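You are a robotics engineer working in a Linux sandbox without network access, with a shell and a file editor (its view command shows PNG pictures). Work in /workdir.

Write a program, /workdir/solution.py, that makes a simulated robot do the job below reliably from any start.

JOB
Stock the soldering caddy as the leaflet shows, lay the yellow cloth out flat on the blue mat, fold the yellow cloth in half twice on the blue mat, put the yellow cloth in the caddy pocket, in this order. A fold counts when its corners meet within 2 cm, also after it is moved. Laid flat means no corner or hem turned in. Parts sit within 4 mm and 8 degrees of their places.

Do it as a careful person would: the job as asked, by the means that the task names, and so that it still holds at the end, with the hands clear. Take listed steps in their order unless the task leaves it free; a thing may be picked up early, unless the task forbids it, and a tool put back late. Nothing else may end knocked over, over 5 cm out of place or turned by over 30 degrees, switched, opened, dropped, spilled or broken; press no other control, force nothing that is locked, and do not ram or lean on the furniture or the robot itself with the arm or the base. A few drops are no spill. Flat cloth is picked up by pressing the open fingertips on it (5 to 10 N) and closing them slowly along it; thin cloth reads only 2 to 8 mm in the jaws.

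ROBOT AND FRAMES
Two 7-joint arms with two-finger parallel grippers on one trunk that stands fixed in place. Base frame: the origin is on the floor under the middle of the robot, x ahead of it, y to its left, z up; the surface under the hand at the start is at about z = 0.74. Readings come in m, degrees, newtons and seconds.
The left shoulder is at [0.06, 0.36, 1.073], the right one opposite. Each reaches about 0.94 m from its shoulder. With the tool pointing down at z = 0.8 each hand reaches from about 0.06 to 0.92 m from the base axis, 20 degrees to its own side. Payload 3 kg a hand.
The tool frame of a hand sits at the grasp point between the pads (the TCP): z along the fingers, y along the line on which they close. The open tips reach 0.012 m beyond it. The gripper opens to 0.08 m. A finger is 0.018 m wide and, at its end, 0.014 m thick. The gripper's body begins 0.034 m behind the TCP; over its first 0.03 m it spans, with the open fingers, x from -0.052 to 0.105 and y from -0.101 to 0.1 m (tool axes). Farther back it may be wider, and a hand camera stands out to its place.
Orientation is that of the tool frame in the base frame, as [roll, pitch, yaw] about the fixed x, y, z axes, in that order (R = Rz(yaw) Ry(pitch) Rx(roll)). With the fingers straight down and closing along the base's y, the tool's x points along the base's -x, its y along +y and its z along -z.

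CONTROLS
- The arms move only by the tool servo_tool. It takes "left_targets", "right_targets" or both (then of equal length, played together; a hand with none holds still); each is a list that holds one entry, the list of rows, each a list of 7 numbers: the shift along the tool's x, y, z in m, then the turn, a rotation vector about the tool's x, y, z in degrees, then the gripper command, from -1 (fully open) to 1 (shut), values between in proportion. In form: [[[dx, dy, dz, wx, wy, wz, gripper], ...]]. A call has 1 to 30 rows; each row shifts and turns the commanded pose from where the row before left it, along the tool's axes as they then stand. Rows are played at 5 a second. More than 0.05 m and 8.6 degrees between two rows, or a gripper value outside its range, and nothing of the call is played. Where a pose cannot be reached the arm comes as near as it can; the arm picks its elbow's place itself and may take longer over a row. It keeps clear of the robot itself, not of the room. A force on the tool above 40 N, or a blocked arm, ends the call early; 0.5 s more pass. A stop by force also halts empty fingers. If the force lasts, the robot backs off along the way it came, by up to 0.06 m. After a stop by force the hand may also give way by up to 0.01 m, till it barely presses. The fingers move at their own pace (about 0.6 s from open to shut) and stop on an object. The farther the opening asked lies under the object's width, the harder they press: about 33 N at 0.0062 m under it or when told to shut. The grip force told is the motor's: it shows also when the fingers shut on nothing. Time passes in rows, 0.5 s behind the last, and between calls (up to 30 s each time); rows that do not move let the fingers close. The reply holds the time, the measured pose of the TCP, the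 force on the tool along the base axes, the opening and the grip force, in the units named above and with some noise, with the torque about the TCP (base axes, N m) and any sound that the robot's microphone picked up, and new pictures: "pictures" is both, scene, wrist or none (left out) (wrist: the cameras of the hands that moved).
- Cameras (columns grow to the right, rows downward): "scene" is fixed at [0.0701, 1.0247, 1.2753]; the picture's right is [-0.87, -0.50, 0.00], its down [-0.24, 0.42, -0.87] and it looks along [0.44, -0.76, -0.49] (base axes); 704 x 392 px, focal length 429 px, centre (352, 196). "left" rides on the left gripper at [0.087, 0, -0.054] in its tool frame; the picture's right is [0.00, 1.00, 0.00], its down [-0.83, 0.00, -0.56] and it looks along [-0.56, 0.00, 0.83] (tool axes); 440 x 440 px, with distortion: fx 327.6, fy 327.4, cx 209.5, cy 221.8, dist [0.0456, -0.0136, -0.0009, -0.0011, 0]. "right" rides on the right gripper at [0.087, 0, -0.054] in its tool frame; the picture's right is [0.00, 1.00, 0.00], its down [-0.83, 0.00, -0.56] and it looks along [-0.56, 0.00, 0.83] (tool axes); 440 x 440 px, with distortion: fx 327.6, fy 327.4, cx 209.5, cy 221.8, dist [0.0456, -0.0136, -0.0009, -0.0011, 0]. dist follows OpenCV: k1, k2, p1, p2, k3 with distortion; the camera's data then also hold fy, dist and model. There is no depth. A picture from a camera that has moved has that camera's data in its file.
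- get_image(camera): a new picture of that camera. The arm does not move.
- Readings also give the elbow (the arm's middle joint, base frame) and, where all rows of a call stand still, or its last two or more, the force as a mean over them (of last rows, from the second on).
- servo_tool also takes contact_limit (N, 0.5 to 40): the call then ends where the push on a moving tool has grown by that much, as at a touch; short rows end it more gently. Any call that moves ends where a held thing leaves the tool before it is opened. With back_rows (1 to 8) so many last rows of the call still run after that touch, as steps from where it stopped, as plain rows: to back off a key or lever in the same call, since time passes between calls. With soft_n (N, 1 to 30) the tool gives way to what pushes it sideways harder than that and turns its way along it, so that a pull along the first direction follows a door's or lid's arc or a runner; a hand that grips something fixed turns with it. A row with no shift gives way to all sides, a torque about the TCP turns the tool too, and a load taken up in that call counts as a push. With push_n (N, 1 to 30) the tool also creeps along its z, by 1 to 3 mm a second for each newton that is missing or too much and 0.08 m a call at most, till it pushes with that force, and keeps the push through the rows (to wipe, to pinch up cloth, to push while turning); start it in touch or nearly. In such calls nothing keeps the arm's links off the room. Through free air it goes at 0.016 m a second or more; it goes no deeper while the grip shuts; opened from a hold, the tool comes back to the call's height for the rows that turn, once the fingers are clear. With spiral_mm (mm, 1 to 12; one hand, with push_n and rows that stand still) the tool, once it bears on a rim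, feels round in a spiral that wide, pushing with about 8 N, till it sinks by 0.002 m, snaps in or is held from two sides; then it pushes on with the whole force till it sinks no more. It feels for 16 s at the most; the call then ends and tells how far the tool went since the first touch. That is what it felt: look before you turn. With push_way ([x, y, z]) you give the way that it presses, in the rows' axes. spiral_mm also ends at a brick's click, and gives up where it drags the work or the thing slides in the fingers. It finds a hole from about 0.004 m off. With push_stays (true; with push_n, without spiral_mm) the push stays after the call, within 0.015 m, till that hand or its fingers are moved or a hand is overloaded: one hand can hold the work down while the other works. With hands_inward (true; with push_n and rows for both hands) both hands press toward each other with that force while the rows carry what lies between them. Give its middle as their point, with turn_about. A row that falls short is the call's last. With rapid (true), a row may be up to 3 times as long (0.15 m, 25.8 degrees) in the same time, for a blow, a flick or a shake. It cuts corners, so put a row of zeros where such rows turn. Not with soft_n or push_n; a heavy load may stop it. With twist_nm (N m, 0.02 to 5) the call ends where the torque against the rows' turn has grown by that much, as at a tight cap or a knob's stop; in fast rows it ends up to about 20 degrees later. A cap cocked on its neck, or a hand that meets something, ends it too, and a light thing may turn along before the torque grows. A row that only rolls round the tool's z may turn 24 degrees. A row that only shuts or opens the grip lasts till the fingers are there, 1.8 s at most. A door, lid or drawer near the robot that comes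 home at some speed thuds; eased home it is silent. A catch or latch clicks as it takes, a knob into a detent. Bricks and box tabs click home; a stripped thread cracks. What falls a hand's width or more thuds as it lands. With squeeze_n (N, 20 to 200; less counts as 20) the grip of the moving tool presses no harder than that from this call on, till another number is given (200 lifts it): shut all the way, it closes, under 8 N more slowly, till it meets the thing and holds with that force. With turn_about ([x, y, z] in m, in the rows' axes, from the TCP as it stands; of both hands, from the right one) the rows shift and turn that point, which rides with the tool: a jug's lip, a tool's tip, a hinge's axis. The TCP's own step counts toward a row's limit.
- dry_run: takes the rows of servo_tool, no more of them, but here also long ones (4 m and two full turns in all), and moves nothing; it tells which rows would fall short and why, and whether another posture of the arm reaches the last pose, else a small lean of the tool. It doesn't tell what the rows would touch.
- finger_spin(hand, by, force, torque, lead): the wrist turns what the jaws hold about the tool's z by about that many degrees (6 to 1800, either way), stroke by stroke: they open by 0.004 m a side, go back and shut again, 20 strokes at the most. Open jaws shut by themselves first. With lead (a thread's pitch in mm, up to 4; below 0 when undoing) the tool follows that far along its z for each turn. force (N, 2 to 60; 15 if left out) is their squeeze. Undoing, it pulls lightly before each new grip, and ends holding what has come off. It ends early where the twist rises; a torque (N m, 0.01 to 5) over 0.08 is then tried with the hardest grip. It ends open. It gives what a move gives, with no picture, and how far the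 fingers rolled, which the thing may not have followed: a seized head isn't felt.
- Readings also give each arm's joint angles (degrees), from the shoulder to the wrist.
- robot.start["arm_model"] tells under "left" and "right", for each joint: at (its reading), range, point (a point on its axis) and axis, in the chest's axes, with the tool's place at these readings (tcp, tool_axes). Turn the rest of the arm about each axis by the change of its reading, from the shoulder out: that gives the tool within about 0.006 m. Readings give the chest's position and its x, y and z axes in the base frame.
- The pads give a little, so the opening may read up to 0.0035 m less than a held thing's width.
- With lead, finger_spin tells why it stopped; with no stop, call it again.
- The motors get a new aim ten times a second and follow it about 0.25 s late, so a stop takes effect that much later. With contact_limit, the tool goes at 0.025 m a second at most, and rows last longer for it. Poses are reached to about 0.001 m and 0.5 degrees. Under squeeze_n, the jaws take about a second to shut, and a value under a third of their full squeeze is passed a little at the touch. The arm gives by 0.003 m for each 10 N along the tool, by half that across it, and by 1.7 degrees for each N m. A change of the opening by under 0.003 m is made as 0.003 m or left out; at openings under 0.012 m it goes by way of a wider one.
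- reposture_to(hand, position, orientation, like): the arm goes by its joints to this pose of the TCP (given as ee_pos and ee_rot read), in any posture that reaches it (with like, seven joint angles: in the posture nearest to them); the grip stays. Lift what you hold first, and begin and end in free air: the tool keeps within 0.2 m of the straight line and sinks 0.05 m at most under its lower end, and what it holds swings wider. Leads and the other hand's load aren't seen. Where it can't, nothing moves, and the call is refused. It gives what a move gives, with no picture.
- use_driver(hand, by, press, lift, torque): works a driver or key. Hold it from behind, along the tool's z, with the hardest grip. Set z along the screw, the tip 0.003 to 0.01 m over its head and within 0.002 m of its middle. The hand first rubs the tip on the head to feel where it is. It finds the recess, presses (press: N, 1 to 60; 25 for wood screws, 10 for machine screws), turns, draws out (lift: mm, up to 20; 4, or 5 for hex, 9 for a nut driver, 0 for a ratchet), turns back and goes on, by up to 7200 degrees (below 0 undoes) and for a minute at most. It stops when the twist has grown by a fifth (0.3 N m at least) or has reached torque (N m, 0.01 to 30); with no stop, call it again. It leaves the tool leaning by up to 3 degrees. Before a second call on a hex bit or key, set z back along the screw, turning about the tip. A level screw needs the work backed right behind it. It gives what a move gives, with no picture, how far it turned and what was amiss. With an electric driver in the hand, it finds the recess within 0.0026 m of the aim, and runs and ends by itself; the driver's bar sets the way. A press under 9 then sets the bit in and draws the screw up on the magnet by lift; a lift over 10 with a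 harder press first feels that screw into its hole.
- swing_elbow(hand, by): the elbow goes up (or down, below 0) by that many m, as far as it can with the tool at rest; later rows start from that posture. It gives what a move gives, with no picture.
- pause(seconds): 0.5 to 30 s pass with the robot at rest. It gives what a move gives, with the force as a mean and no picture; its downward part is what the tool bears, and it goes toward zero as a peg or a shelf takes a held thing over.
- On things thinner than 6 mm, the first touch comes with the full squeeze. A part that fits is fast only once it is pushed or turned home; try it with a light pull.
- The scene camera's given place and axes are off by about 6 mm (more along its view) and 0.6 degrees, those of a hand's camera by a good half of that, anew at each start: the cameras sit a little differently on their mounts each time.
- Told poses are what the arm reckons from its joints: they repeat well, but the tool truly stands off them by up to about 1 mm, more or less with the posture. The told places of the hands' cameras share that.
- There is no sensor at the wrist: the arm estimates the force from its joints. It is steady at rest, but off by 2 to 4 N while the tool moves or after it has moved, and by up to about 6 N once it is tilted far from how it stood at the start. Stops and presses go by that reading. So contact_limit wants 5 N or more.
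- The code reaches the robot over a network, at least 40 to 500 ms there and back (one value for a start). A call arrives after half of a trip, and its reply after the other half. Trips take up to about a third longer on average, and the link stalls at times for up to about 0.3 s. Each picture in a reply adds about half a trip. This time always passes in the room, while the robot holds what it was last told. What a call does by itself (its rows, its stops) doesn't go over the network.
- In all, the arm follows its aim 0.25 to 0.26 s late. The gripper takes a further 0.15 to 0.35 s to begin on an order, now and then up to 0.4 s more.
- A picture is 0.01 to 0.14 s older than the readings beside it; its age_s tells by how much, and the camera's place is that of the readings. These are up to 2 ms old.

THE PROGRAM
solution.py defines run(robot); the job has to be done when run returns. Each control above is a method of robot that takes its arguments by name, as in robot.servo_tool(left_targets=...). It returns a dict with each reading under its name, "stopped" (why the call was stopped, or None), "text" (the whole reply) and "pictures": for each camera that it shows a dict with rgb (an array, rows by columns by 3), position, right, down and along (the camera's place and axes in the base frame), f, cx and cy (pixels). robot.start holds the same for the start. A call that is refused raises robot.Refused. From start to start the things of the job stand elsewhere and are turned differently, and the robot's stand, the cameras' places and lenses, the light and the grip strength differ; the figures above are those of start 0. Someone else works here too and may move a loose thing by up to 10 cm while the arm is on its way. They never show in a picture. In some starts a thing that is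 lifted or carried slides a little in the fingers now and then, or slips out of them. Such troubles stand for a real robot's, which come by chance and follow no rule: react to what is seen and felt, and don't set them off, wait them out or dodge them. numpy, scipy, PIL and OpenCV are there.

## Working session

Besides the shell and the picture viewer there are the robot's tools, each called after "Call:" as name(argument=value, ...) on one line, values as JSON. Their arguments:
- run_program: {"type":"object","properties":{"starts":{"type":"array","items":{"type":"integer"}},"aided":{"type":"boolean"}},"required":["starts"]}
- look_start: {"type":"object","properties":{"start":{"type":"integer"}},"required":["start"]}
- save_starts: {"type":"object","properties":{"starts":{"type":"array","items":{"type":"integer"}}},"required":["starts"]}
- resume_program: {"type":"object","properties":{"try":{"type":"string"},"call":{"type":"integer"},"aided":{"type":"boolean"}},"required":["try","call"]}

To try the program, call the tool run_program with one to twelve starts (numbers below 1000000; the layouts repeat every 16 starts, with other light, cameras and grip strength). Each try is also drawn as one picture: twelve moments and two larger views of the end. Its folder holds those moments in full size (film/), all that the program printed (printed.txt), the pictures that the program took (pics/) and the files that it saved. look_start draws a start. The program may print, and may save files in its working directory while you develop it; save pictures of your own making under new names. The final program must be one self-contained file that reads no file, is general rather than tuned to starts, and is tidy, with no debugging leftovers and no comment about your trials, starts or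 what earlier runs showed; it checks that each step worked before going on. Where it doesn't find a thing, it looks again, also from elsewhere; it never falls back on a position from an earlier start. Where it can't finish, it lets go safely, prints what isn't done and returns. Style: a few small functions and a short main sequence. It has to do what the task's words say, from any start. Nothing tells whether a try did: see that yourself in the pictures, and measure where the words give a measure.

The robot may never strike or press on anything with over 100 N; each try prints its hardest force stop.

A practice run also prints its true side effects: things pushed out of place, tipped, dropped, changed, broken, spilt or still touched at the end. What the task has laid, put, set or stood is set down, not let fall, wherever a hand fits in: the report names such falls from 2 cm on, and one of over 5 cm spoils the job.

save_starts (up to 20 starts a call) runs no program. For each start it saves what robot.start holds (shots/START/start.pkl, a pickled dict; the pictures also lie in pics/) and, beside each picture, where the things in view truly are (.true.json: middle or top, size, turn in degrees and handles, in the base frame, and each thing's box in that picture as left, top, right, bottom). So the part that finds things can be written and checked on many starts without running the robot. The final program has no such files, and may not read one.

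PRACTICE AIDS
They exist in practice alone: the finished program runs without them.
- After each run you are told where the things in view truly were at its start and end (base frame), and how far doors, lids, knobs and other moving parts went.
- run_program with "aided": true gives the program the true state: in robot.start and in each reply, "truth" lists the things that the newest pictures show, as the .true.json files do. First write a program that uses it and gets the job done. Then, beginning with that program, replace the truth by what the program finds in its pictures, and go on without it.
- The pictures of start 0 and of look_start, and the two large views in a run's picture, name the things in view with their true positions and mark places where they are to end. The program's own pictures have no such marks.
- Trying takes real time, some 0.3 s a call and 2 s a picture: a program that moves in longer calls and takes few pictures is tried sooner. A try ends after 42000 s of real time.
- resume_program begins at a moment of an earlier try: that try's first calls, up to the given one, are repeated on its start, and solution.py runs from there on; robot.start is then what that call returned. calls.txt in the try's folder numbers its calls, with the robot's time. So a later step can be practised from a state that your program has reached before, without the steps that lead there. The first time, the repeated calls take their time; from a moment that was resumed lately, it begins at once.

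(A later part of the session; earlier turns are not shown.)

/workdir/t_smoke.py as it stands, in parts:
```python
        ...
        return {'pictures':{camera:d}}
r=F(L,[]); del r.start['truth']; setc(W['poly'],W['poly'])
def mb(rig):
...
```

```bash
cd /workdir && cat src/b_view.py src/d_bench.py && cat fake.py
```

```text
# ---------------------------------------------------------------- seeing

class View:
    """A hand camera's picture; mount corrects the camera's told place (shift and turn, in its own axes)."""

    def __init__(self, shot, mount, fingers=()):
        self.shot, self.fingers = shot, fingers
        self.rgb = cv2.GaussianBlur(shot["rgb"].astype(np.float32), (0, 0), 0.6)
        self.K = np.array([[shot["f"], 0, shot["cx"]], [0, shot.get("fy", shot["f"]), shot["cy"]], [0, 0, 1]])
        self.dist = np.array(shot.get("dist", np.zeros(5)), float)
        self.aim(mount)

    def aim(self, mount):
        told = np.c_[self.shot["right"], self.shot["down"], self.shot["along"]]
        self.R = (Rotation.from_matrix(told) * Rotation.from_rotvec(mount[3:])).as_matrix()
        self.at = self.shot["position"] + told @ mount[:3]

    def pixels(self, points):
        c = (points - self.at) @ self.R
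        x, y = (np.clip(c[..., i] / np.maximum(c[..., 2], 1e-6), -1.5, 1.5) for i in (0, 1))
        k1, k2, p1, p2, _ = self.dist
        r2 = x * x + y * y
        gain = 1 + r2 * (k1 + k2 * r2)
        u = x * gain + 2 * p1 * x * y + p2 * (r2 + 2 * x * x)
        v = y * gain + p1 * (r2 + 2 * y * y) + 2 * p2 * x * y
        return np.stack([u * self.K[0, 0] + self.K[0, 2], v * self.K[1, 1] + self.K[1, 2]], -1)

    def on_level(self, pixels, z):
        flat = cv2.undistortPoints(np.array(pixels, float).reshape(-1, 1, 2), self.K, self.dist)[:, 0]
        rays = np.c_[flat, np.ones(len(flat))] @ self.R.T
        return self.at + rays * ((z - self.at[2]) / rays[:, 2:])

    def scale(self, point):
        """Pixels a metre at a point."""
        return self.K[0, 0] / max((point - self.at) @ self.R[:, 2], 0.05)

    def covered_by(self, solids, wider=0):
        """The pixels behind convex solids, each given by its corners."""
        mask = np.zeros(self.rgb.shape[:2], np.uint8)
        for corners in solids:
            cv2.fillConvexPoly(mask, cv2.convexHull(np.int32(self.pixels(corners) * 16)), 1, shift=4)
        return cv2.dilate(mask, np.ones((2 * wider + 1,) * 2)) > 0


def camera_at(place, yaw=0.0, pitch=34.0):
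    """The tool pose that puts the hand's camera at a place; at the usual pitch it looks straight down."""
    R = tool(yaw, pitch)
    return place - R @ LENS, R


def sample(image, pixels, outside=0.0):
    """An image's values at an array of pixels."""
    image, places = np.float32(image), np.float32(pixels).reshape(-1, pixels.shape[-2], 2)
    values = cv2.remap(image, places, None, cv2.INTER_LINEAR, borderValue=(outside,) * 3)
    return values.reshape(pixels.shape[:-1] + image.shape[2:])


def blurred(mask, sigma):
    return cv2.GaussianBlur(np.float32(mask), (0, 0), sigma)


def yellow(view):
    r, g, b = view.rgb.transpose(2, 0, 1)
    return (np.minimum(r, g) - b > 0.35 * r + 4) & (g > 0.62 * r) & (r > 0.9 * g)


def blue(view):
    r, g, b = view.rgb.transpose(2, 0, 1)
    return (b > 1.15 * r + 3) & (g > r)


def outline(view, solids):
    """Points round the silhouette of convex solids, with their outward normals in the picture."""
    points, normals = [], []
    for corners in solids:
        pixels = view.pixels(corners)
        hull = cv2.convexHull(np.float32(pixels), returnPoints=False)[:, 0]
        hull = np.r_[hull, hull[0]]
        sides = np.diff(pixels[hull], axis=0)
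        along = np.r_[0, np.cumsum(norm(sides))]
        steps = np.linspace(0, along[-1], int(min(along[-1] / 3, 90)) + 3)[1:-1]
        points.append(np.stack([np.interp(steps, along, c) for c in corners[hull].T], 1))
        sides = sides[np.searchsorted(along, steps) - 1]
        normals.append(sides[:, ::-1] * [1, -1] / norm(sides)[:, None])
    points, normals = np.vstack(points), np.vstack(normals)
    outer = sample(view.covered_by(solids), view.pixels(points) + 2 * normals) < 0.5
    return points[outer], normals[outer]


def edges(view, inside, solids, reach):
    """Where the picture has the solids' outline: its points, their true pixels, the normals and weights."""
    points, normals = outline(view, solids)
    if len(points):
        seen = ~np.isnan(sample(inside, view.pixels(points), np.nan))
        points, normals = points[seen], normals[seen]
    if not len(points):
        return points, normals, normals, np.zeros(0)
    steps, start = np.arange(-reach - 2, reach + 2.1, 0.5), view.pixels(points)
    lines = start[:, None] + normals[:, None] * steps[:, None]
    rgb, inside, steps = sample(view.rgb, lines), sample(inside, lines, np.nan), steps[4:-4]
    gate = np.nan_to_num(np.clip(inside[:, :-8] - inside[:, 8:], 0, 1))
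    sharp = norm(rgb[:, 5:-3] - rgb[:, 3:-5]) * gate
    best = steps[np.argmax(sharp * np.exp(-(steps / reach) ** 2 / 2), 1)]
    peak = (sharp * (abs(steps - best[:, None]) < 1.6)) ** 3 + 1e-9
    shifts = peak @ steps / peak.sum(1)
    return points, start + normals * shifts[:, None], normals, np.clip(peak.max(1) ** (1 / 3) / 15 - 0.15, 0, 1)


def misfit(view, points, pixels, normals, weights):
    return ((view.pixels(points) - pixels) * normals).sum(1) * weights


def best_fit(misfits, x, reach):
    """The numbers (in units of how far they may be off) that leave the least misfit, stray edges aside."""
    soft = max(reach / 5, 0.4)
    return least_squares(lambda x: np.r_[np.arcsinh(np.concatenate(misfits(x)) / soft) * soft, x], x, max_nfev=8, diff_step=None).x
# ---------------------------------------------------------------- the bench

CELL = 0.002
LEVELS = MAT + 0.0001 + np.r_[np.arange(0, 0.11, 0.002), np.arange(0.11, 0.28, 0.01)]
FIXTURES = [box((-0.135, -0.285, -0.032), (0.135, 0.215, -0.022)), box((-0.106, -0.271, -0.03), (0.106, 0.065, -0.018)),
            box((-0.122, -0.285, -0.03), (0.122, -0.27, -0.012)), box((-0.122, 0.06, -0.03), (0.122, 0.082, -0.012)),
            box((-0.106, -0.064, -0.02), (0.106, 0.065, 0)), box((-0.106, -0.271, -0.02), (0.106, -0.264, 0)),
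            box((-0.106, -0.271, -0.02), (-0.1, 0, 0)), box((0.1, -0.271, -0.02), (0.106, 0, 0))]
SHELF = np.array([0.25, 0.11, 0.285])


class Bench:
    """Where the caddy and the parts are, and where the mat has been seen to be free."""

    def __init__(self, caddy, parts, views):
        self.caddy, self.parts = caddy, parts
        board = placed(np.mgrid[-0.12:0.12:0.005, 0.085:0.205:0.005, -0.022:-0.021].reshape(3, -1).T, caddy)
        self.grey = np.nanmedian(np.vstack([sample(view.rgb, view.pixels(board), np.nan) for view in views]), 0)
        self.grid = np.mgrid[-0.36:0.46:CELL, -0.8:0.66:CELL, 0:1][..., 0].transpose(1, 2, 0) + above(caddy[0], 0)
        self.free = self.grid[..., 0] < caddy[0][0] + 0.15
        self.corner, self.pocket = placed(np.array([[-0.185, -0.285, 0], [0, -0.164, 0]]), caddy)[:, :2]

    def note(self, view):
        self.free |= sample((blue(view) | yellow(view)) & ~view.covered_by(view.fingers, 3), view.pixels(self.grid)) > 0.5
        return classify(view, self.parts, self.grey)

    def cells(self, points):
        return (points[..., :2] - self.grid[0, 0, :2]) / CELL

    def footprint(self, corners):
        mask = np.zeros(self.free.shape, np.uint8)
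        return cv2.fillConvexPoly(mask, cv2.convexHull(np.int32(self.cells(corners)[:, ::-1] * 16)), 1, shift=4) > 0

    def solids(self, but=()):
        return [solid for part in self.parts if part.pose and part not in but for solid in part.at()]

    def heights(self, solids):
        """The height of everything on the bench; what is not known behind the board is taken to rise like the leaflet."""
        for solid in solids:
            self.free |= cv2.dilate(np.uint8(self.footprint(solid)), np.ones((7, 7))) > 0
        patches = ndimage.label(self.free)[0]
        heights = MAT + np.clip(2.7 * CELL * (cv2.distanceTransform(np.uint8(patches != patches[0, 0]), cv2.DIST_L2, 5) - 1), 0, 0.265)
        for solid in [placed(corners, self.caddy) for corners in FIXTURES] + solids:
            faces, under = ConvexHull(solid).equations, self.footprint(solid)
            faces = faces[faces[:, 2] > 0.05]
            heights[under] = np.maximum(heights[under], ((self.grid[under][:, :2] @ faces[:, :2].T + faces[:, 3]) / -faces[:, 2]).min(1))
        return heights

    def under_shelf(self, pose):
        """Whether the hand keeps clear of the wall shelf behind the board."""
        return not (placed(placed(PALM_SKIN, pose), inverse(self.caddy)) > SHELF).all(1).any()

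    def seat(self, part, yaw):
        return compose(self.caddy, (np.r_[part.hole, HOLE_FLOOR - CADDY_TOP + part.size[2] / 2], turn(UP, yaw)))


def skin(solids, step):
    """Points all over the faces of convex solids."""
    weights = np.array([(a, b, 40 - a - b) for a in range(41) for b in range(41 - a)]) / 40
    points = np.vstack([weights @ corners[face] for corners in solids for face in ConvexHull(corners).simplices])
    return points[np.unique(np.round(points / step), axis=0, return_index=True)[1]]


PALM_SKIN = skin(PALM, 0.008)
FINGER_SKIN = skin([box((-0.009, 0, -0.008), (0.009, 0.014, 0.012)), box((-0.0105, 0.005, -0.034), (0.0105, 0.027, -0.008))], 0.003)


class Terrain:
    """The room that the bench leaves to a hand that comes straight down."""

    def __init__(self, bench, solids):
        self.bench, heights = bench, bench.heights(solids)
        self.gaps = np.array([0 * heights] + [cv2.distanceTransform(np.uint8(heights < z), cv2.DIST_L2, 5) * CELL for z in LEVELS], np.float32)

    def room(self, points):
        """The level distance from each point to anything that is as high."""
        i, j = np.clip(np.int32(self.bench.cells(points) + 0.5), 0, np.array(self.gaps.shape[1:]) - 1).T
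        return self.gaps[np.searchsorted(LEVELS, points[:, 2]), i, j] - CELL / 2

    def room_for_hand(self, pose, opening):
        finger = FINGER_SKIN + [0, opening / 2, 0]
        return min(self.room(placed(np.r_[finger, finger * [1, -1, 1]], raised(pose, -0.001))).min(),
                   self.room(placed(PALM_SKIN, raised(pose, -0.003))).min() - 0.005)
# smoke test: a robot that only integrates rows and hands out saved pictures
from off import *
import pickle
from scipy.spatial.transform import Rotation as Ro
class Fake:
    class Refused(Exception): pass
    def __init__(s,start,files):
        s.start=pickle.load(open(f'/workdir/shots/{start%16}/start.pkl','rb')); s.start['truth']=list(start_truth(start).values()); s.n=dict(s.start); s.files=list(files); s.calls=0
    def servo_tool(s,**k):
        s.calls+=1; n=dict(s.n)
        for h in('left','right'):
            if h+'_targets' in k:
                rows=k[h+'_targets'][0]; assert 1<=len(rows)<=30,len(rows)
                p=np.array(n[h+'_ee_pos']); R=Ro.from_euler('xyz',n[h+'_ee_rot'],degrees=True)
                for r in rows:
                    assert np.linalg.norm(r[:3])<=.05 and np.linalg.norm(r[3:6])<=8.6,r
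                    p=p+R.apply(r[:3]); R=R*Ro.from_rotvec(r[3:6],degrees=True); assert p[2]>.750,p
                n[h+'_ee_pos']=p.round(4).tolist(); n[h+'_ee_rot']=R.as_euler('xyz',degrees=True).round(2).tolist(); n[h+'_grip_width']=max(.002,(1-r[6])*.04)
        if 'left_targets' in k and 'right_targets' in k: assert len(k['left_targets'][0])==len(k['right_targets'][0])
        n['text']=''; n['t']=round(n['t']+len(rows)/5+.7,1); s.n=n; return n
    def reposture_to(s,**k): return s.n
    def dry_run(s,**k): return {'text':'every row is in reach'}
    def get_image(s,camera):
        if s.n[camera+'_ee_pos'][2]>1.1 and len(s.files)>1 or not hasattr(s,'f'): s.f=s.files.pop(0)
        return {'pictures':{camera:shot(s.f)}}
if __name__=='__main__':
    r=Fake(49,[f'runs/010_start49/pics/{k:03d}_right.png' for k in (80,89,97,97,97)])
    S.corner_below=lambda rig,hand,way,outward: rig.pose(hand)[0][:2]+way*.07+outward*.018
    S.note_truth(r.start); S.run(r); print(r.calls,r.n['t']); print(open('/tmp/off/log.txt').read()[-1500:])
```

```bash
cd /workdir && cat src/d_stock.py
```

```text
# ---------------------------------------------------------------- stocking: looking

MOUNT = np.array([0.004, 0.004, 0.004, 0.007, 0.007, 0.007])
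RIGHT_REST = np.array([0.42, -0.66, 1.1]), tool(0)


def look_around(rig, caddy, yaws):
    """Pictures of the board and the mat round it from several sides."""
    rig.lift(["left"], CRUISE)
    middle, views = placed(np.array([0, 0.16, 0]), caddy)[:2], []
    for yaw in sorted(yaws, reverse=bool(split("left", *rig.pose("left"))[5] > -50)):
        rig.go({"left": [(*camera_at(above(middle - toward(yaw) * 0.15, 0.4), yaw, 13), 0.08)]})
        rig.unwind("left")
        views.append(rig.view("left"))
    return views


def set_right_camera(rig, parts, caddy):
    """Sets the right camera's mount right by the caddy's holes."""
    rig.travel("left", above(caddy[0][:2] + [0, 0.3], 0.28), tool(-60))
    views = []
    for offset, height, yaw in (((-0.02, -0.2), 0.36, 80), ((0, -0.12), 0.18, 100), ((-0.12, -0.1), 0.28, 30)):
        rig.travel("right", *in_reach("right", above(caddy[0][:2] + offset, height), tool(yaw)))
        views.append(rig.view("right"))
    rig.mount["right"] = fit_caddy(views, parts, caddy, np.zeros(6), np.r_[0.0005, 0.0005, 0.0002, 0, 0, 0.002, MOUNT], (14, 8, 4, 2, 2))[1]
    log("right mount", rig.mount["right"], np.concatenate(fit_caddy.last[1]).std())  #DEV
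    rig.travel("right", *RIGHT_REST)


def meet_bench(rig):
    """Finds the caddy, uses its holes to set the cameras' mounts right, and finds the parts."""
    parts = leaflet_parts()
    rig.lift(HANDS, 0.3)
    rig.travel("right", *RIGHT_REST)
    for place in ((0.4, 0.25, 1.17), (0.4, 0.05, 1.17), (0.4, 0.5, 1.17), (0.48, 0.25, 1.12), (0.3, 0.25, 1.2)):
        rig.go({"left": [(*camera_at(np.array(place), 0, 18), 0.08)]})
        views = [rig.view("left")]
        caddy = find_caddy(views[0], parts)
        if caddy:
            break
    else:
        raise Unfinished("the caddy was not found")
    for yaw in SIDES[0]:
        rig.go({"left": [(above(caddy[0], 0.17), tool(yaw))]})
        views.append(rig.view("left"))
    views += look_around(rig, caddy, SIDES[0])
    caddy, rig.mount["left"] = fit_caddy(views[1:], parts, caddy, np.zeros(6), np.r_[0.01, 0.01, 0.0002, 0, 0, 0.05, MOUNT], (14, 8, 4, 2, 2))
    log("caddy", caddy[0], heading(caddy[1][:, 0]), rig.mount["left"])  #DEV
    views[0].aim(rig.mount["left"])
    bench = Bench(caddy, parts, views[-3:])
    survey(bench, [bench.note(view) for view in views][-3:])
    set_right_camera(rig, parts, caddy)
    return bench


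def shows(view, part, others):
    """The share of the part's upper body that has its colour in a picture; nan if it can't be seen there."""
    spots = np.array([(x, y, part.shoulder - z) for x in (-0.004, 0.004) for y in (-0.004, 0.004) for z in (0.002, 0.008)])
    return np.mean(sample(likeness(view, part, others), view.pixels(placed(spots, part.pose)), np.nan))


def survey(bench, views):
    """Checks the seated parts and finds the others."""
    for part in bench.parts:
        if part.seated:  #DEV
            q, sup = refine(views, [likeness(v, part, bench.parts) for v in views], part, part.pose, ANY_WAY, (6, 4, 3, 2))  #DEV
            log("  seated", part.name, np.array([shows(view, part, bench.parts) for view in views]).round(1), "%.2f" % sup, ((q[0] - part.pose[0]) * 1000).round(1), "%.1f" % angle_between(q[1], part.pose[1]))  #DEV
        part.seated = part.seated and sum(shows(view, part, bench.parts) < 0.4 for view in views) < 2
        part.pose, part.views = part.pose if part.seated else None, views
    loose = [part for part in bench.parts if not part.seated]
    for part in loose:
        locate(views, part, bench.parts, bench.caddy)
    for part in (part for part in loose if part.pose):
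        likes = [likeness(view, part, bench.parts) for view in views]
        find_top(views if part.is_box else [], likes, part)
        part.pose, support = settle(views, likes, part, part.pose)
        part.seated = norm(part.pose[0] - bench.seat(part, 0)[0]) < 0.005 and part.tilt() < 8
        tell(part, "survey %.2f" % support)  #DEV


def look_again(rig, bench, part):
    """Takes a close look at a part; tells whether it and its neighbours are still about where they were."""
    views, before = [bench.note(rig.view("left")), *part.views], part.pose
    likes = [likeness(view, part, bench.parts) for view in views]
    part.pose, support = refine(views[:1], likes, part, before, ON_THE_LEVEL, (10, 5, 3, 2))
    if part.views and norm(part.pose[0] - before[0]) < 0.004:
        part.pose = settle(views, likes, part, part.pose)[0]
    gone = [other.name for other in bench.parts if other.pose and not other.seated and shows(views[0], other, bench.parts) < 0.2]
    tell(part, "again %.2f moved %s gone %s" % (support, np.round((part.pose[0] - before[0]) * 1000, 1), gone))  #DEV
    find_top(views[:1], likes, part)
    return not gone and (support > 0.2 or np.isnan(shows(views[0], part, bench.parts)))


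# ---------------------------------------------------------------- stocking: planning

SIDES = (70, -50, -170), (40, -30, -120), (10, -80, -160)
SLACK, TIGHT = 0.012, 0.005
CRUISE = 0.195


def ease(terrain, pose, opening):
    """How comfortably the left hand comes down to a pose; below 0 it can't."""
    (p, R), high = pose, (above(pose[0], CRUISE), pose[1])
    reach = min(reach_left("left", *pose), reach_left("left", *high)) if R[2, 2] < -0.47 else -1
    folded = norm((p - 0.21 * R[:, 2] - SHOULDER["left"])[:2]) < 0.4
    room = terrain.room_for_hand(pose, opening) if reach > -0.052 * folded else 0
    if room < 0.0005 or not terrain.bench.under_shelf(high):
        return -9
    wrist = min(150 - abs(split("left", p, R)[5] - easy_yaw("left", p - 0.21 * R[:, 2])), 2 * (wrist_bend("left", *high) - 20))
    return -9 if wrist < 0 else 1 + 150 * min(room, 0.007) + 8 * min(reach, 0.03) + min(wrist, 50) / 200 - np.arccos(min(-R[2, 2], 1)) / 1.6


def grips_on(part, pose):
    """The tool poses that hold a part, each with the width held and a worth; a round part is gripped level."""
    p, R = pose
    if not part.is_box and R[2, 2] < 0.999:
        R = R @ turn(UP, heading(R[2]))
    depths = {min(depth, part.shoulder) for depth in (0.001, 0.009, 0.018, 0.03)}
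    pitches = {side * pitch for side in (1, -1) for pitch in (0, 15, 30, 35, 40, 45, 60, 75, 90, 105, 120)}
    for spin, pitch, depth in itertools.product(range(0, 360, 90 if part.is_box else 15), pitches, depths):
        q, S = compose((p, R), (UP * (part.shoulder - depth), tool(spin, pitch)))
        width = part.size[0 if spin % 180 else 1]
        if S[2, 2] < -0.47 and abs(S[2, 1]) < 0.3:
            lowest = p[2] - part.depth(R) + 0.004 + tip_depth(S, width + SLACK)
            for rise in (0, 0.0045)[:1 + (q[2] < lowest)]:
                yield (np.r_[q[:2], max(q[2], lowest + rise)], S), width, 0.3 * (depth > 0.005) - 5 * depth - abs(S[2, 1]) - 100 * rise


def picks(bench, part, others):
    """The grips that the hand can get to between other solids, the best first: worth, tool pose, width held and opening."""
    found, terrain = [], Terrain(bench, others + [0.88 * solid + 0.12 * part.pose[0] for solid in part.at()])
    for pose, width, worth in grips_on(part, part.pose):
        for slack, loss in ((SLACK, 0), (TIGHT, 0.6)):
            comfort = ease(terrain, pose, width + slack)
            if comfort > 0:
                found.append((worth + comfort - loss, pose, width, width + slack))
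                break
    return sorted(found, key=lambda pick: -pick[0])


def boxed_in(bench, part):
    """Whether a part would be much harder to get at once those before it are seated."""
    earlier = bench.parts[:bench.parts.index(part)]
    seated = [solid for other in earlier for solid in other.at(bench.seat(other, 90))]
    now, then = (max([0] + [pick[0] for pick in picks(bench, part, others)])
                 for others in (bench.solids([part]), bench.solids(earlier + [part]) + seated))
    return then < min(1.6, now - 0.3)


def free_spots(bench, terrain, to_stay=False):
    """Two places on the mat beside the board with room round them; what is to stay there keeps off the handiest one."""
    spots = placed(np.mgrid[-0.1:0.13:0.02, 0.275:0.43:0.02, -0.018:-0.017].reshape(3, -1).T, bench.caddy)
    radii = norm(spots[:, :2] - SHOULDER["left"][:2])
    worths = np.minimum(terrain.room(spots), 0.07 if to_stay else 0.11) - 0.2 * abs(radii - (0.62 if to_stay else 0.44))
    best = spots[np.argmax(worths)]
    return [best, spots[np.argmax(worths - (norm(spots - best) < 0.07))]]


def can_be_raised(terrain, part, pose, uprights):
    """Whether a part that lies in this pose could be stood up in one go."""
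    grips = ((hand, compose(inverse(pose), hand), width) for hand, width, _ in grips_on(part, pose))
    return any(grip[1][2, 2] < -0.47 and ease(terrain, hand, width + SLACK) > 1
               and any(ease(terrain, compose(goal, grip), width + TIGHT) > 1 for goal in uprights) for hand, grip, width in grips)


def goals_for(bench, terrain, part, seat):
    """Where to take a part next, as lists of poses, the best list first: into its hole, upright on the mat, or lying there."""
    if seat and part.tilt() < 6:
        yield [bench.seat(part, yaw) for yaw in ((90, 270) if part.is_box else range(0, 360, 15))]
    turns = [turn(UP, yaw) for yaw in range(0, 360, 30)]
    for to_stay in [True] * (not seat) + [False]:
        uprights = [(above(spot, part.size[2] / 2), R) for spot in free_spots(bench, terrain, to_stay) for R in turns]
        yield uprights
    lying = at_rest(part, part.pose)[1] if 45 < part.tilt() < 135 else turn([1, 0, 0], 90)
    poses = [(above(p, part.depth(lying)), R @ lying) for p, R in uprights]
    yield [(p, R) for p, R in poses if (norm(p - part.pose[0]) > 0.04 or angle_between(R, lying) > 45) and can_be_raised(terrain, part, (p, R), uprights)]


def path_between(start, end):
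    """Straight up, across at a safe height, and straight down."""
    return [(above(start[0], max(CRUISE, start[0][2] - MAT)), start[1]), (above(end[0], CRUISE), end[1]), end]


def plan_shift(rig, bench, part, seat):
    """The best grip (in the part's axes), the width held, the opening and the part's goal; None if there is no way."""
    choices, terrain = picks(bench, part, bench.solids([part])), Terrain(bench, bench.solids([part]))
    for goals in goals_for(bench, terrain, part, seat):
        plans = []
        for worth, pose, width, opening in choices:
            grip = compose(inverse(part.pose), pose)
            for goal in goals * (len(plans) < 200):
                end = compose(goal, grip)
                comfort = ease(terrain, end, width + TIGHT) - angle_between(pose[1], end[1]) / 900
                plans += [(worth + comfort, pose, end, (grip, width, opening, goal))] * bool(comfort > 0)
        plans.sort(key=lambda plan: -plan[0])
        for worth, pose, end, plan in [plans[i] for i in (0, 1, 3, 7, 15, 30, 60, 120) if i < len(plans)]:
            ways = {"left": path_between(rig.pose("left"), pose) + path_between(pose, end)}
            high = [row[:2] for row in rig.tracks(ways, 0.24)["left"][3:] if row[0][2] > MAT + CRUISE - 0.001]
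            if all(terrain.room_for_hand(row, 0.08) > 0.004 and bench.under_shelf(row) for row in high) and rig.can_reach(ways):
                log("  plan", part.name, "%.2f" % worth, len(choices), len(plans), "pick", split("left", *pose).round(3), "%.4f" % terrain.room_for_hand(pose, plan[2]), "put", split("left", *end).round(3), "%.4f" % terrain.room_for_hand(end, plan[1] + TIGHT), "w", np.array(plan[1:3]))  #DEV
                return plan


# ---------------------------------------------------------------- stocking: moving a part

def come_above(rig, pose, opening):
    ways = path_between(rig.pose("left"), pose)[:2]
    arrived = rig.go({"left": [ways[0], (*ways[1], opening)]})
    rig.unwind("left")
    return arrived


def feel_down(rig, pose, last, opening):
    """Goes down to a pose, the last stretch by touch; tells how far above it the hand ended."""
    stopped = rig.move({"left": [(*raised(pose, last), opening)]}, 0.12)
    for attempt in range(3):
        if not (stopped or rig.is_at("left", *pose, 0.0035)):
            stopped = rig.move({"left": [(*pose, opening)]}, 0.05, contact_limit=7)
    return rig.pose("left")[0][2] - pose[0][2]


def release(rig, opening):
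    """Opens the fingers a little and goes straight up."""
    pose = rig.pose("left")
    rig.play({"left": [(*pose, opening)] * 3})
    rig.move({"left": [raised(pose, 0.008), raised(pose, 0.03), (above(pose[0], CRUISE), None)]}, 0.15)


def holds(rig, width):
    return -0.005 < rig.width("left") - width < 0.002


def take(rig, part, grip, width, opening):
    """Grips the part; tells whether the hand holds it."""
    pose, top = compose(part.pose, grip), np.vstack(part.at())[:, 2].max()
    rig.go({"left": [(above(pose[0], CRUISE - 0.02), pose[1], opening)]})
    if feel_down(rig, pose, top + 0.025 - pose[0][2], opening) < 0.003:
        rig.play({"left": [(*pose, 0)]}, squeeze_n=20)
        say(rig, "  gripped %.4f" % width, ["left"])  #DEV
        if holds(rig, width):
            part.views = []
            return True
    release(rig, opening)


def in_hand(rig, bench, part, grip):
    """Looks at the held part, which may have slid; gives the picture and the grip as it now is."""
    view, hand = bench.note(rig.view("left")), rig.pose("left")
    part.pose = before = compose(hand, inverse(grip))
    freedom = np.array([0.002, 0.001, 0.006, 0.005, 0.06, 0.01])
    pose, support = refine([view], [likeness(view, part, bench.parts)], part, before, freedom, (16, 10, 5, 3, 2), hand[1])
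    slid = placed(-UP * part.size[2] / 2, pose) - placed(-UP * part.size[2] / 2, before)
    log("  in hand %.2f" % support, "foot", (slid * 1000).round(1), "turn", (np.degrees(Rotation.from_matrix(pose[1] @ before[1].T).as_rotvec()) @ hand[1]).round(1), "w", rig.width("left"))  #DEV
    if support > 0.25 and (norm(slid) > 0.0045 or angle_between(pose[1], before[1]) > 3.5):
        part.pose = pose
    tell(part, "held")  #DEV
    return view, compose(inverse(part.pose), hand)


def hover(rig, bench, part, grip, goal):
    """Brings the held part just over its goal and looks at it there; gives the picture and the grip."""
    end = compose(goal, grip)
    if come_above(rig, end, 0):
        rig.go({"left": [raised(end, 0.05)]}, 0.15)
    return in_hand(rig, bench, part, grip)


def insert(rig, bench, part, grip, width, goal):
    """Puts the held part into its hole, and failing that back on the mat; tells whether it is seated."""
    for attempt in range(3):
        view, grip = hover(rig, bench, part, grip, goal)
        if not holds(rig, width):
            return False
        seen = fit_caddy([view], bench.parts, bench.caddy, rig.mount["left"], np.r_[0.001, 0.001, np.zeros(10)], (4, 2, 2))[0]
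        log("  hole", ((seen[0] - bench.caddy[0]) * 1000).round(1))  #DEV
        end = compose((goal[0] + seen[0] - bench.caddy[0] - 0.002 * UP, goal[1]), grip)
        short = feel_down(rig, end, CADDY_TOP - HOLE_FLOOR + 0.008, 0)
        say(rig, "  down %.4f" % short, ["left"])  #DEV
        if 0.005 < short < 0.035:
            rig.play({"left": [(*rig.pose("left"), 0)] * 5}, push_n=8, spiral_mm=4, push_way=(-end[1][2]).tolist())
            short = rig.pose("left")[0][2] - end[0][2]
            say(rig, "  spiral %.4f" % short, ["left"])  #DEV
        if short < 0.015 and holds(rig, width):
            release(rig, width + TIGHT)
            part.pose, part.seated = goal, True
            return True
    spot = free_spots(bench, Terrain(bench, bench.solids([part])))[0]
    set_down(rig, bench, part, grip, width, (above(spot, part.size[2] / 2), goal[1]))
    return False


def set_down(rig, bench, part, grip, width, goal):
    """Sets the held part down on the mat; tells whether that went as planned."""
    end = compose(goal, hover(rig, bench, part, grip, goal)[1])
    if not holds(rig, width):
        return False
    short = feel_down(rig, raised(end, -0.003), 0.028, 0)
    say(rig, "  down %.4f" % short, ["left"])  #DEV
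    release(rig, width + SLACK)
    part.pose = goal
    return short < 0.009


def viewpoint(bench, part):
    """A pose from which the left camera has a close look at a part."""
    poses = [in_reach("left", above(part.pose[0][:2] - toward(-30) * back, CRUISE), tool(-30)) for back in (0.03, 0.07, 0.11, 0.2)]
    return next(filter(bench.under_shelf, poses), poses[-1])


def shift(rig, bench, part, seat):
    """Takes a part one step on toward its hole, or out of the way; tells whether all went as planned, None if there is no way."""
    if part.tilt() > 6 and part.views:
        come_above(rig, viewpoint(bench, part), 0.08)
        if not look_again(rig, bench, part):
            return False
    plan = plan_shift(rig, bench, part, seat)
    if not plan:
        return None
    (grip, width, opening, goal), before = plan, part.pose
    if not (come_above(rig, compose(before, grip), 0.08) and look_again(rig, bench, part)):
        return False
    if norm(part.pose[0] - before[0]) > 0.004 or angle_between(part.pose[1], before[1]) > 8:
        return True
    put = insert if norm(goal[0] - bench.seat(part, 0)[0]) < 0.001 else set_down
    return bool(take(rig, part, grip, width, opening) and put(rig, bench, part, grip, width, goal))


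def advance(rig, bench, aside):
    """Takes the next part of the leaflet a step on, after moving aside what is in its way or would be boxed in."""
    loose = [part for part in bench.parts if not part.seated]
    if not (loose and loose[0].pose):
        return False
    others = [part for part in loose[1:] if part.pose and part not in aside]
    early = [part for part in others if part.tilt() > 45 and boxed_in(bench, part)]
    for part in early + loose[:1] + sorted(others, key=lambda other: norm(other.pose[0] - loose[0].pose[0])):
        say(rig, "== %s" % part.name, [])  #DEV
        done = shift(rig, bench, part, part is loose[0])
        if done is not None:
            aside += [part] * (not part.views)
            return done


def stock(rig, bench):
    """Seats the parts in the leaflet's order, looking them all over whenever something is amiss and at the end."""
    sides, aside = itertools.cycle(SIDES), []
    for step in range(32):
        if not advance(rig, bench, aside):
            survey(bench, [bench.note(view) for view in look_around(rig, bench.caddy, next(sides))])
            if all(part.seated for part in bench.parts):
                return
    raise Unfinished("not in the caddy: " + ", ".join(part.name for part in bench.parts if not part.seated))
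```

```bash
cd /workdir && sed -i "s/r=F(L,\[\]); del r.start\['truth'\];/r=F(L,[]); del r.start['truth']; r.n.pop('truth');/" t_smoke.py && ./build.sh src/a_core.py src/b_view.py exp/dbg.py src/c_parts.py src/d_find.py src/d_bench.py src/d_stock.py src/e_shape.py src/f_cloth.py exp/e21.py && (timeout 250 python3 t_smoke.py 3 2>&1 | tail -22 | cut -c1-200); (timeout 250 python3 t_smoke.py 8 2>&1 | tail -8 | cut -c1-200)
```

```text
1610 solution.py
nudged [ 0.565 -0.226] by [-0.014  0.015] t 174.5 real 3 | l [0.5519, -0.2114, 0.76] F [-0.1, 0.0, 0.0] w 0.002
ONCE gaps [0.01, 0.02, 0.295, 0.295, 0.295, 0.296] z [5.0, 5.0, 5.0, 5.0]
  EST [0.003, 0.003] true along [0.02, 0.01] lateral [0.0, 0.0] lower err [[0.002, -0.001], [0.001, -0.002]]
  margins [0.117, 0.08, 0.04, 0.065, 0.012]
pinched 2 bite 0.060 stretch [0.2  0.13] t 197.2 real 3 | l [0.5197, -0.2017, 0.7691] F [-0.1, 0.0, 0.0] w 0.002 | r [0.6007, -0.2886, 0.7697] F [0.0, -0.2, 0.0] w 0.002
let go flipped True way [-0.73 -0.68] t 201.9 real 3 | l [0.3806, -0.3302, 0.7638] F [-0.1, 0.0, 0.0] w 0.002 | r [0.4615, -0.4172, 0.7645] F [0.0, -0.2, 0.0] w 0.002
TWICE gaps [0.0, 0.0, 0.01, 0.01, 0.01, 0.01] z [5.0, 5.0, 5.0, 5.0]
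  EST [0.002, 0.002] true along 0.01 lateral -0.0 rel [[0.002, -0.0], [0.002, -0.0], [-0.008, -0.0], [-0.008, -0.0]]
nudged [ 0.404 -0.356] by [-0.007 -0.007] t 224.2 real 3 | l [0.3969, -0.3629, 0.764] F [-0.1, 0.0, 0.0] w 0.002
TWICE gaps [0.0, 0.0, 0.01, 0.01, 0.01, 0.01] z [5.0, 5.0, 5.0, 5.0]
  EST [0.002, 0.002] true along 0.01 lateral -0.0 rel [[0.002, -0.0], [0.002, -0.0], [-0.008, -0.0], [-0.008, -0.0]]
nudged [ 0.404 -0.356] by [-0.007 -0.007] t 242.5 real 3 | l [0.3969, -0.3629, 0.764] F [-0.1, 0.0, 0.0] w 0.002
TWICE gaps [0.0, 0.0, 0.01, 0.01, 0.01, 0.01] z [5.0, 5.0, 5.0, 5.0]
  EST [0.002, 0.002] true along 0.01 lateral -0.0 rel [[0.002, -0.0], [0.002, -0.0], [-0.008, -0.0], [-0.008, -0.0]]
  stack 0.0112 right
pinched 4 bite 0.045 stretch [-0.01] t 260.5 real 4 | r [0.503, -0.3626, 0.7737] F [0.0, -0.2, 0.0] w 0.002
  pocket room 0.023000000044703484
let go flipped True way [-0.71 -0.71] t 270.2 real 4 | r [0.4431, -0.0089, 0.778] F [0.0, -0.2, 0.0] w 0.002
POCKET gaps [0.0, 0.0, 0.01, 0.01, 0.01, 0.01] z [5.0, 5.0, 5.0, 5.0]
end [[0.3371919584702479, -0.3499462444272494, 0.745], [0.3371919584702479, -0.3499462444272494, 0.745], [0.3298784214540562, -0.3567662280278744, 0.745], [0.329878421454
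END t 277.2 real 4 | l [0.485, 0.441, 1.02] F [-0.1, 0.0, 0.0] w 0.08 | r [0.5057, 0.0378, 1.0173] F [0.0, -0.2, 0.0] w 0.08

  stack 0.0579 left
pinched 4 bite 0.045 stretch [0.28] t 270.2 real 3 | l [0.452, -0.2781, 0.7737] F [0.1, -0.1, 0.0] w 0.002
  pocket room 0.03720000013709068
let go flipped True way [-1.  0.] t 278.9 real 3 | l [0.4063, 0.083, 0.778] F [0.1, -0.1, 0.0] w 0.002
POCKET gaps [0.0, 0.0, 0.01, 0.01, 0.01, 0.01] z [5.0, 5.0, 5.0, 5.0]
end [[0.322576863429459, -0.2728045332711819, 0.745], [0.322576863429459, -0.2728045332711819, 0.745], [0.31419015775000475, -0.2782509236213322, 0.745], [0.3141901577500
END t 288.3 real 3 | l [0.435, 0.491, 1.02] F [0.1, -0.1, 0.0] w 0.08 | r [0.4557, 0.0878, 1.0173] F [0.1, -0.1, 0.0] w 0.08
```

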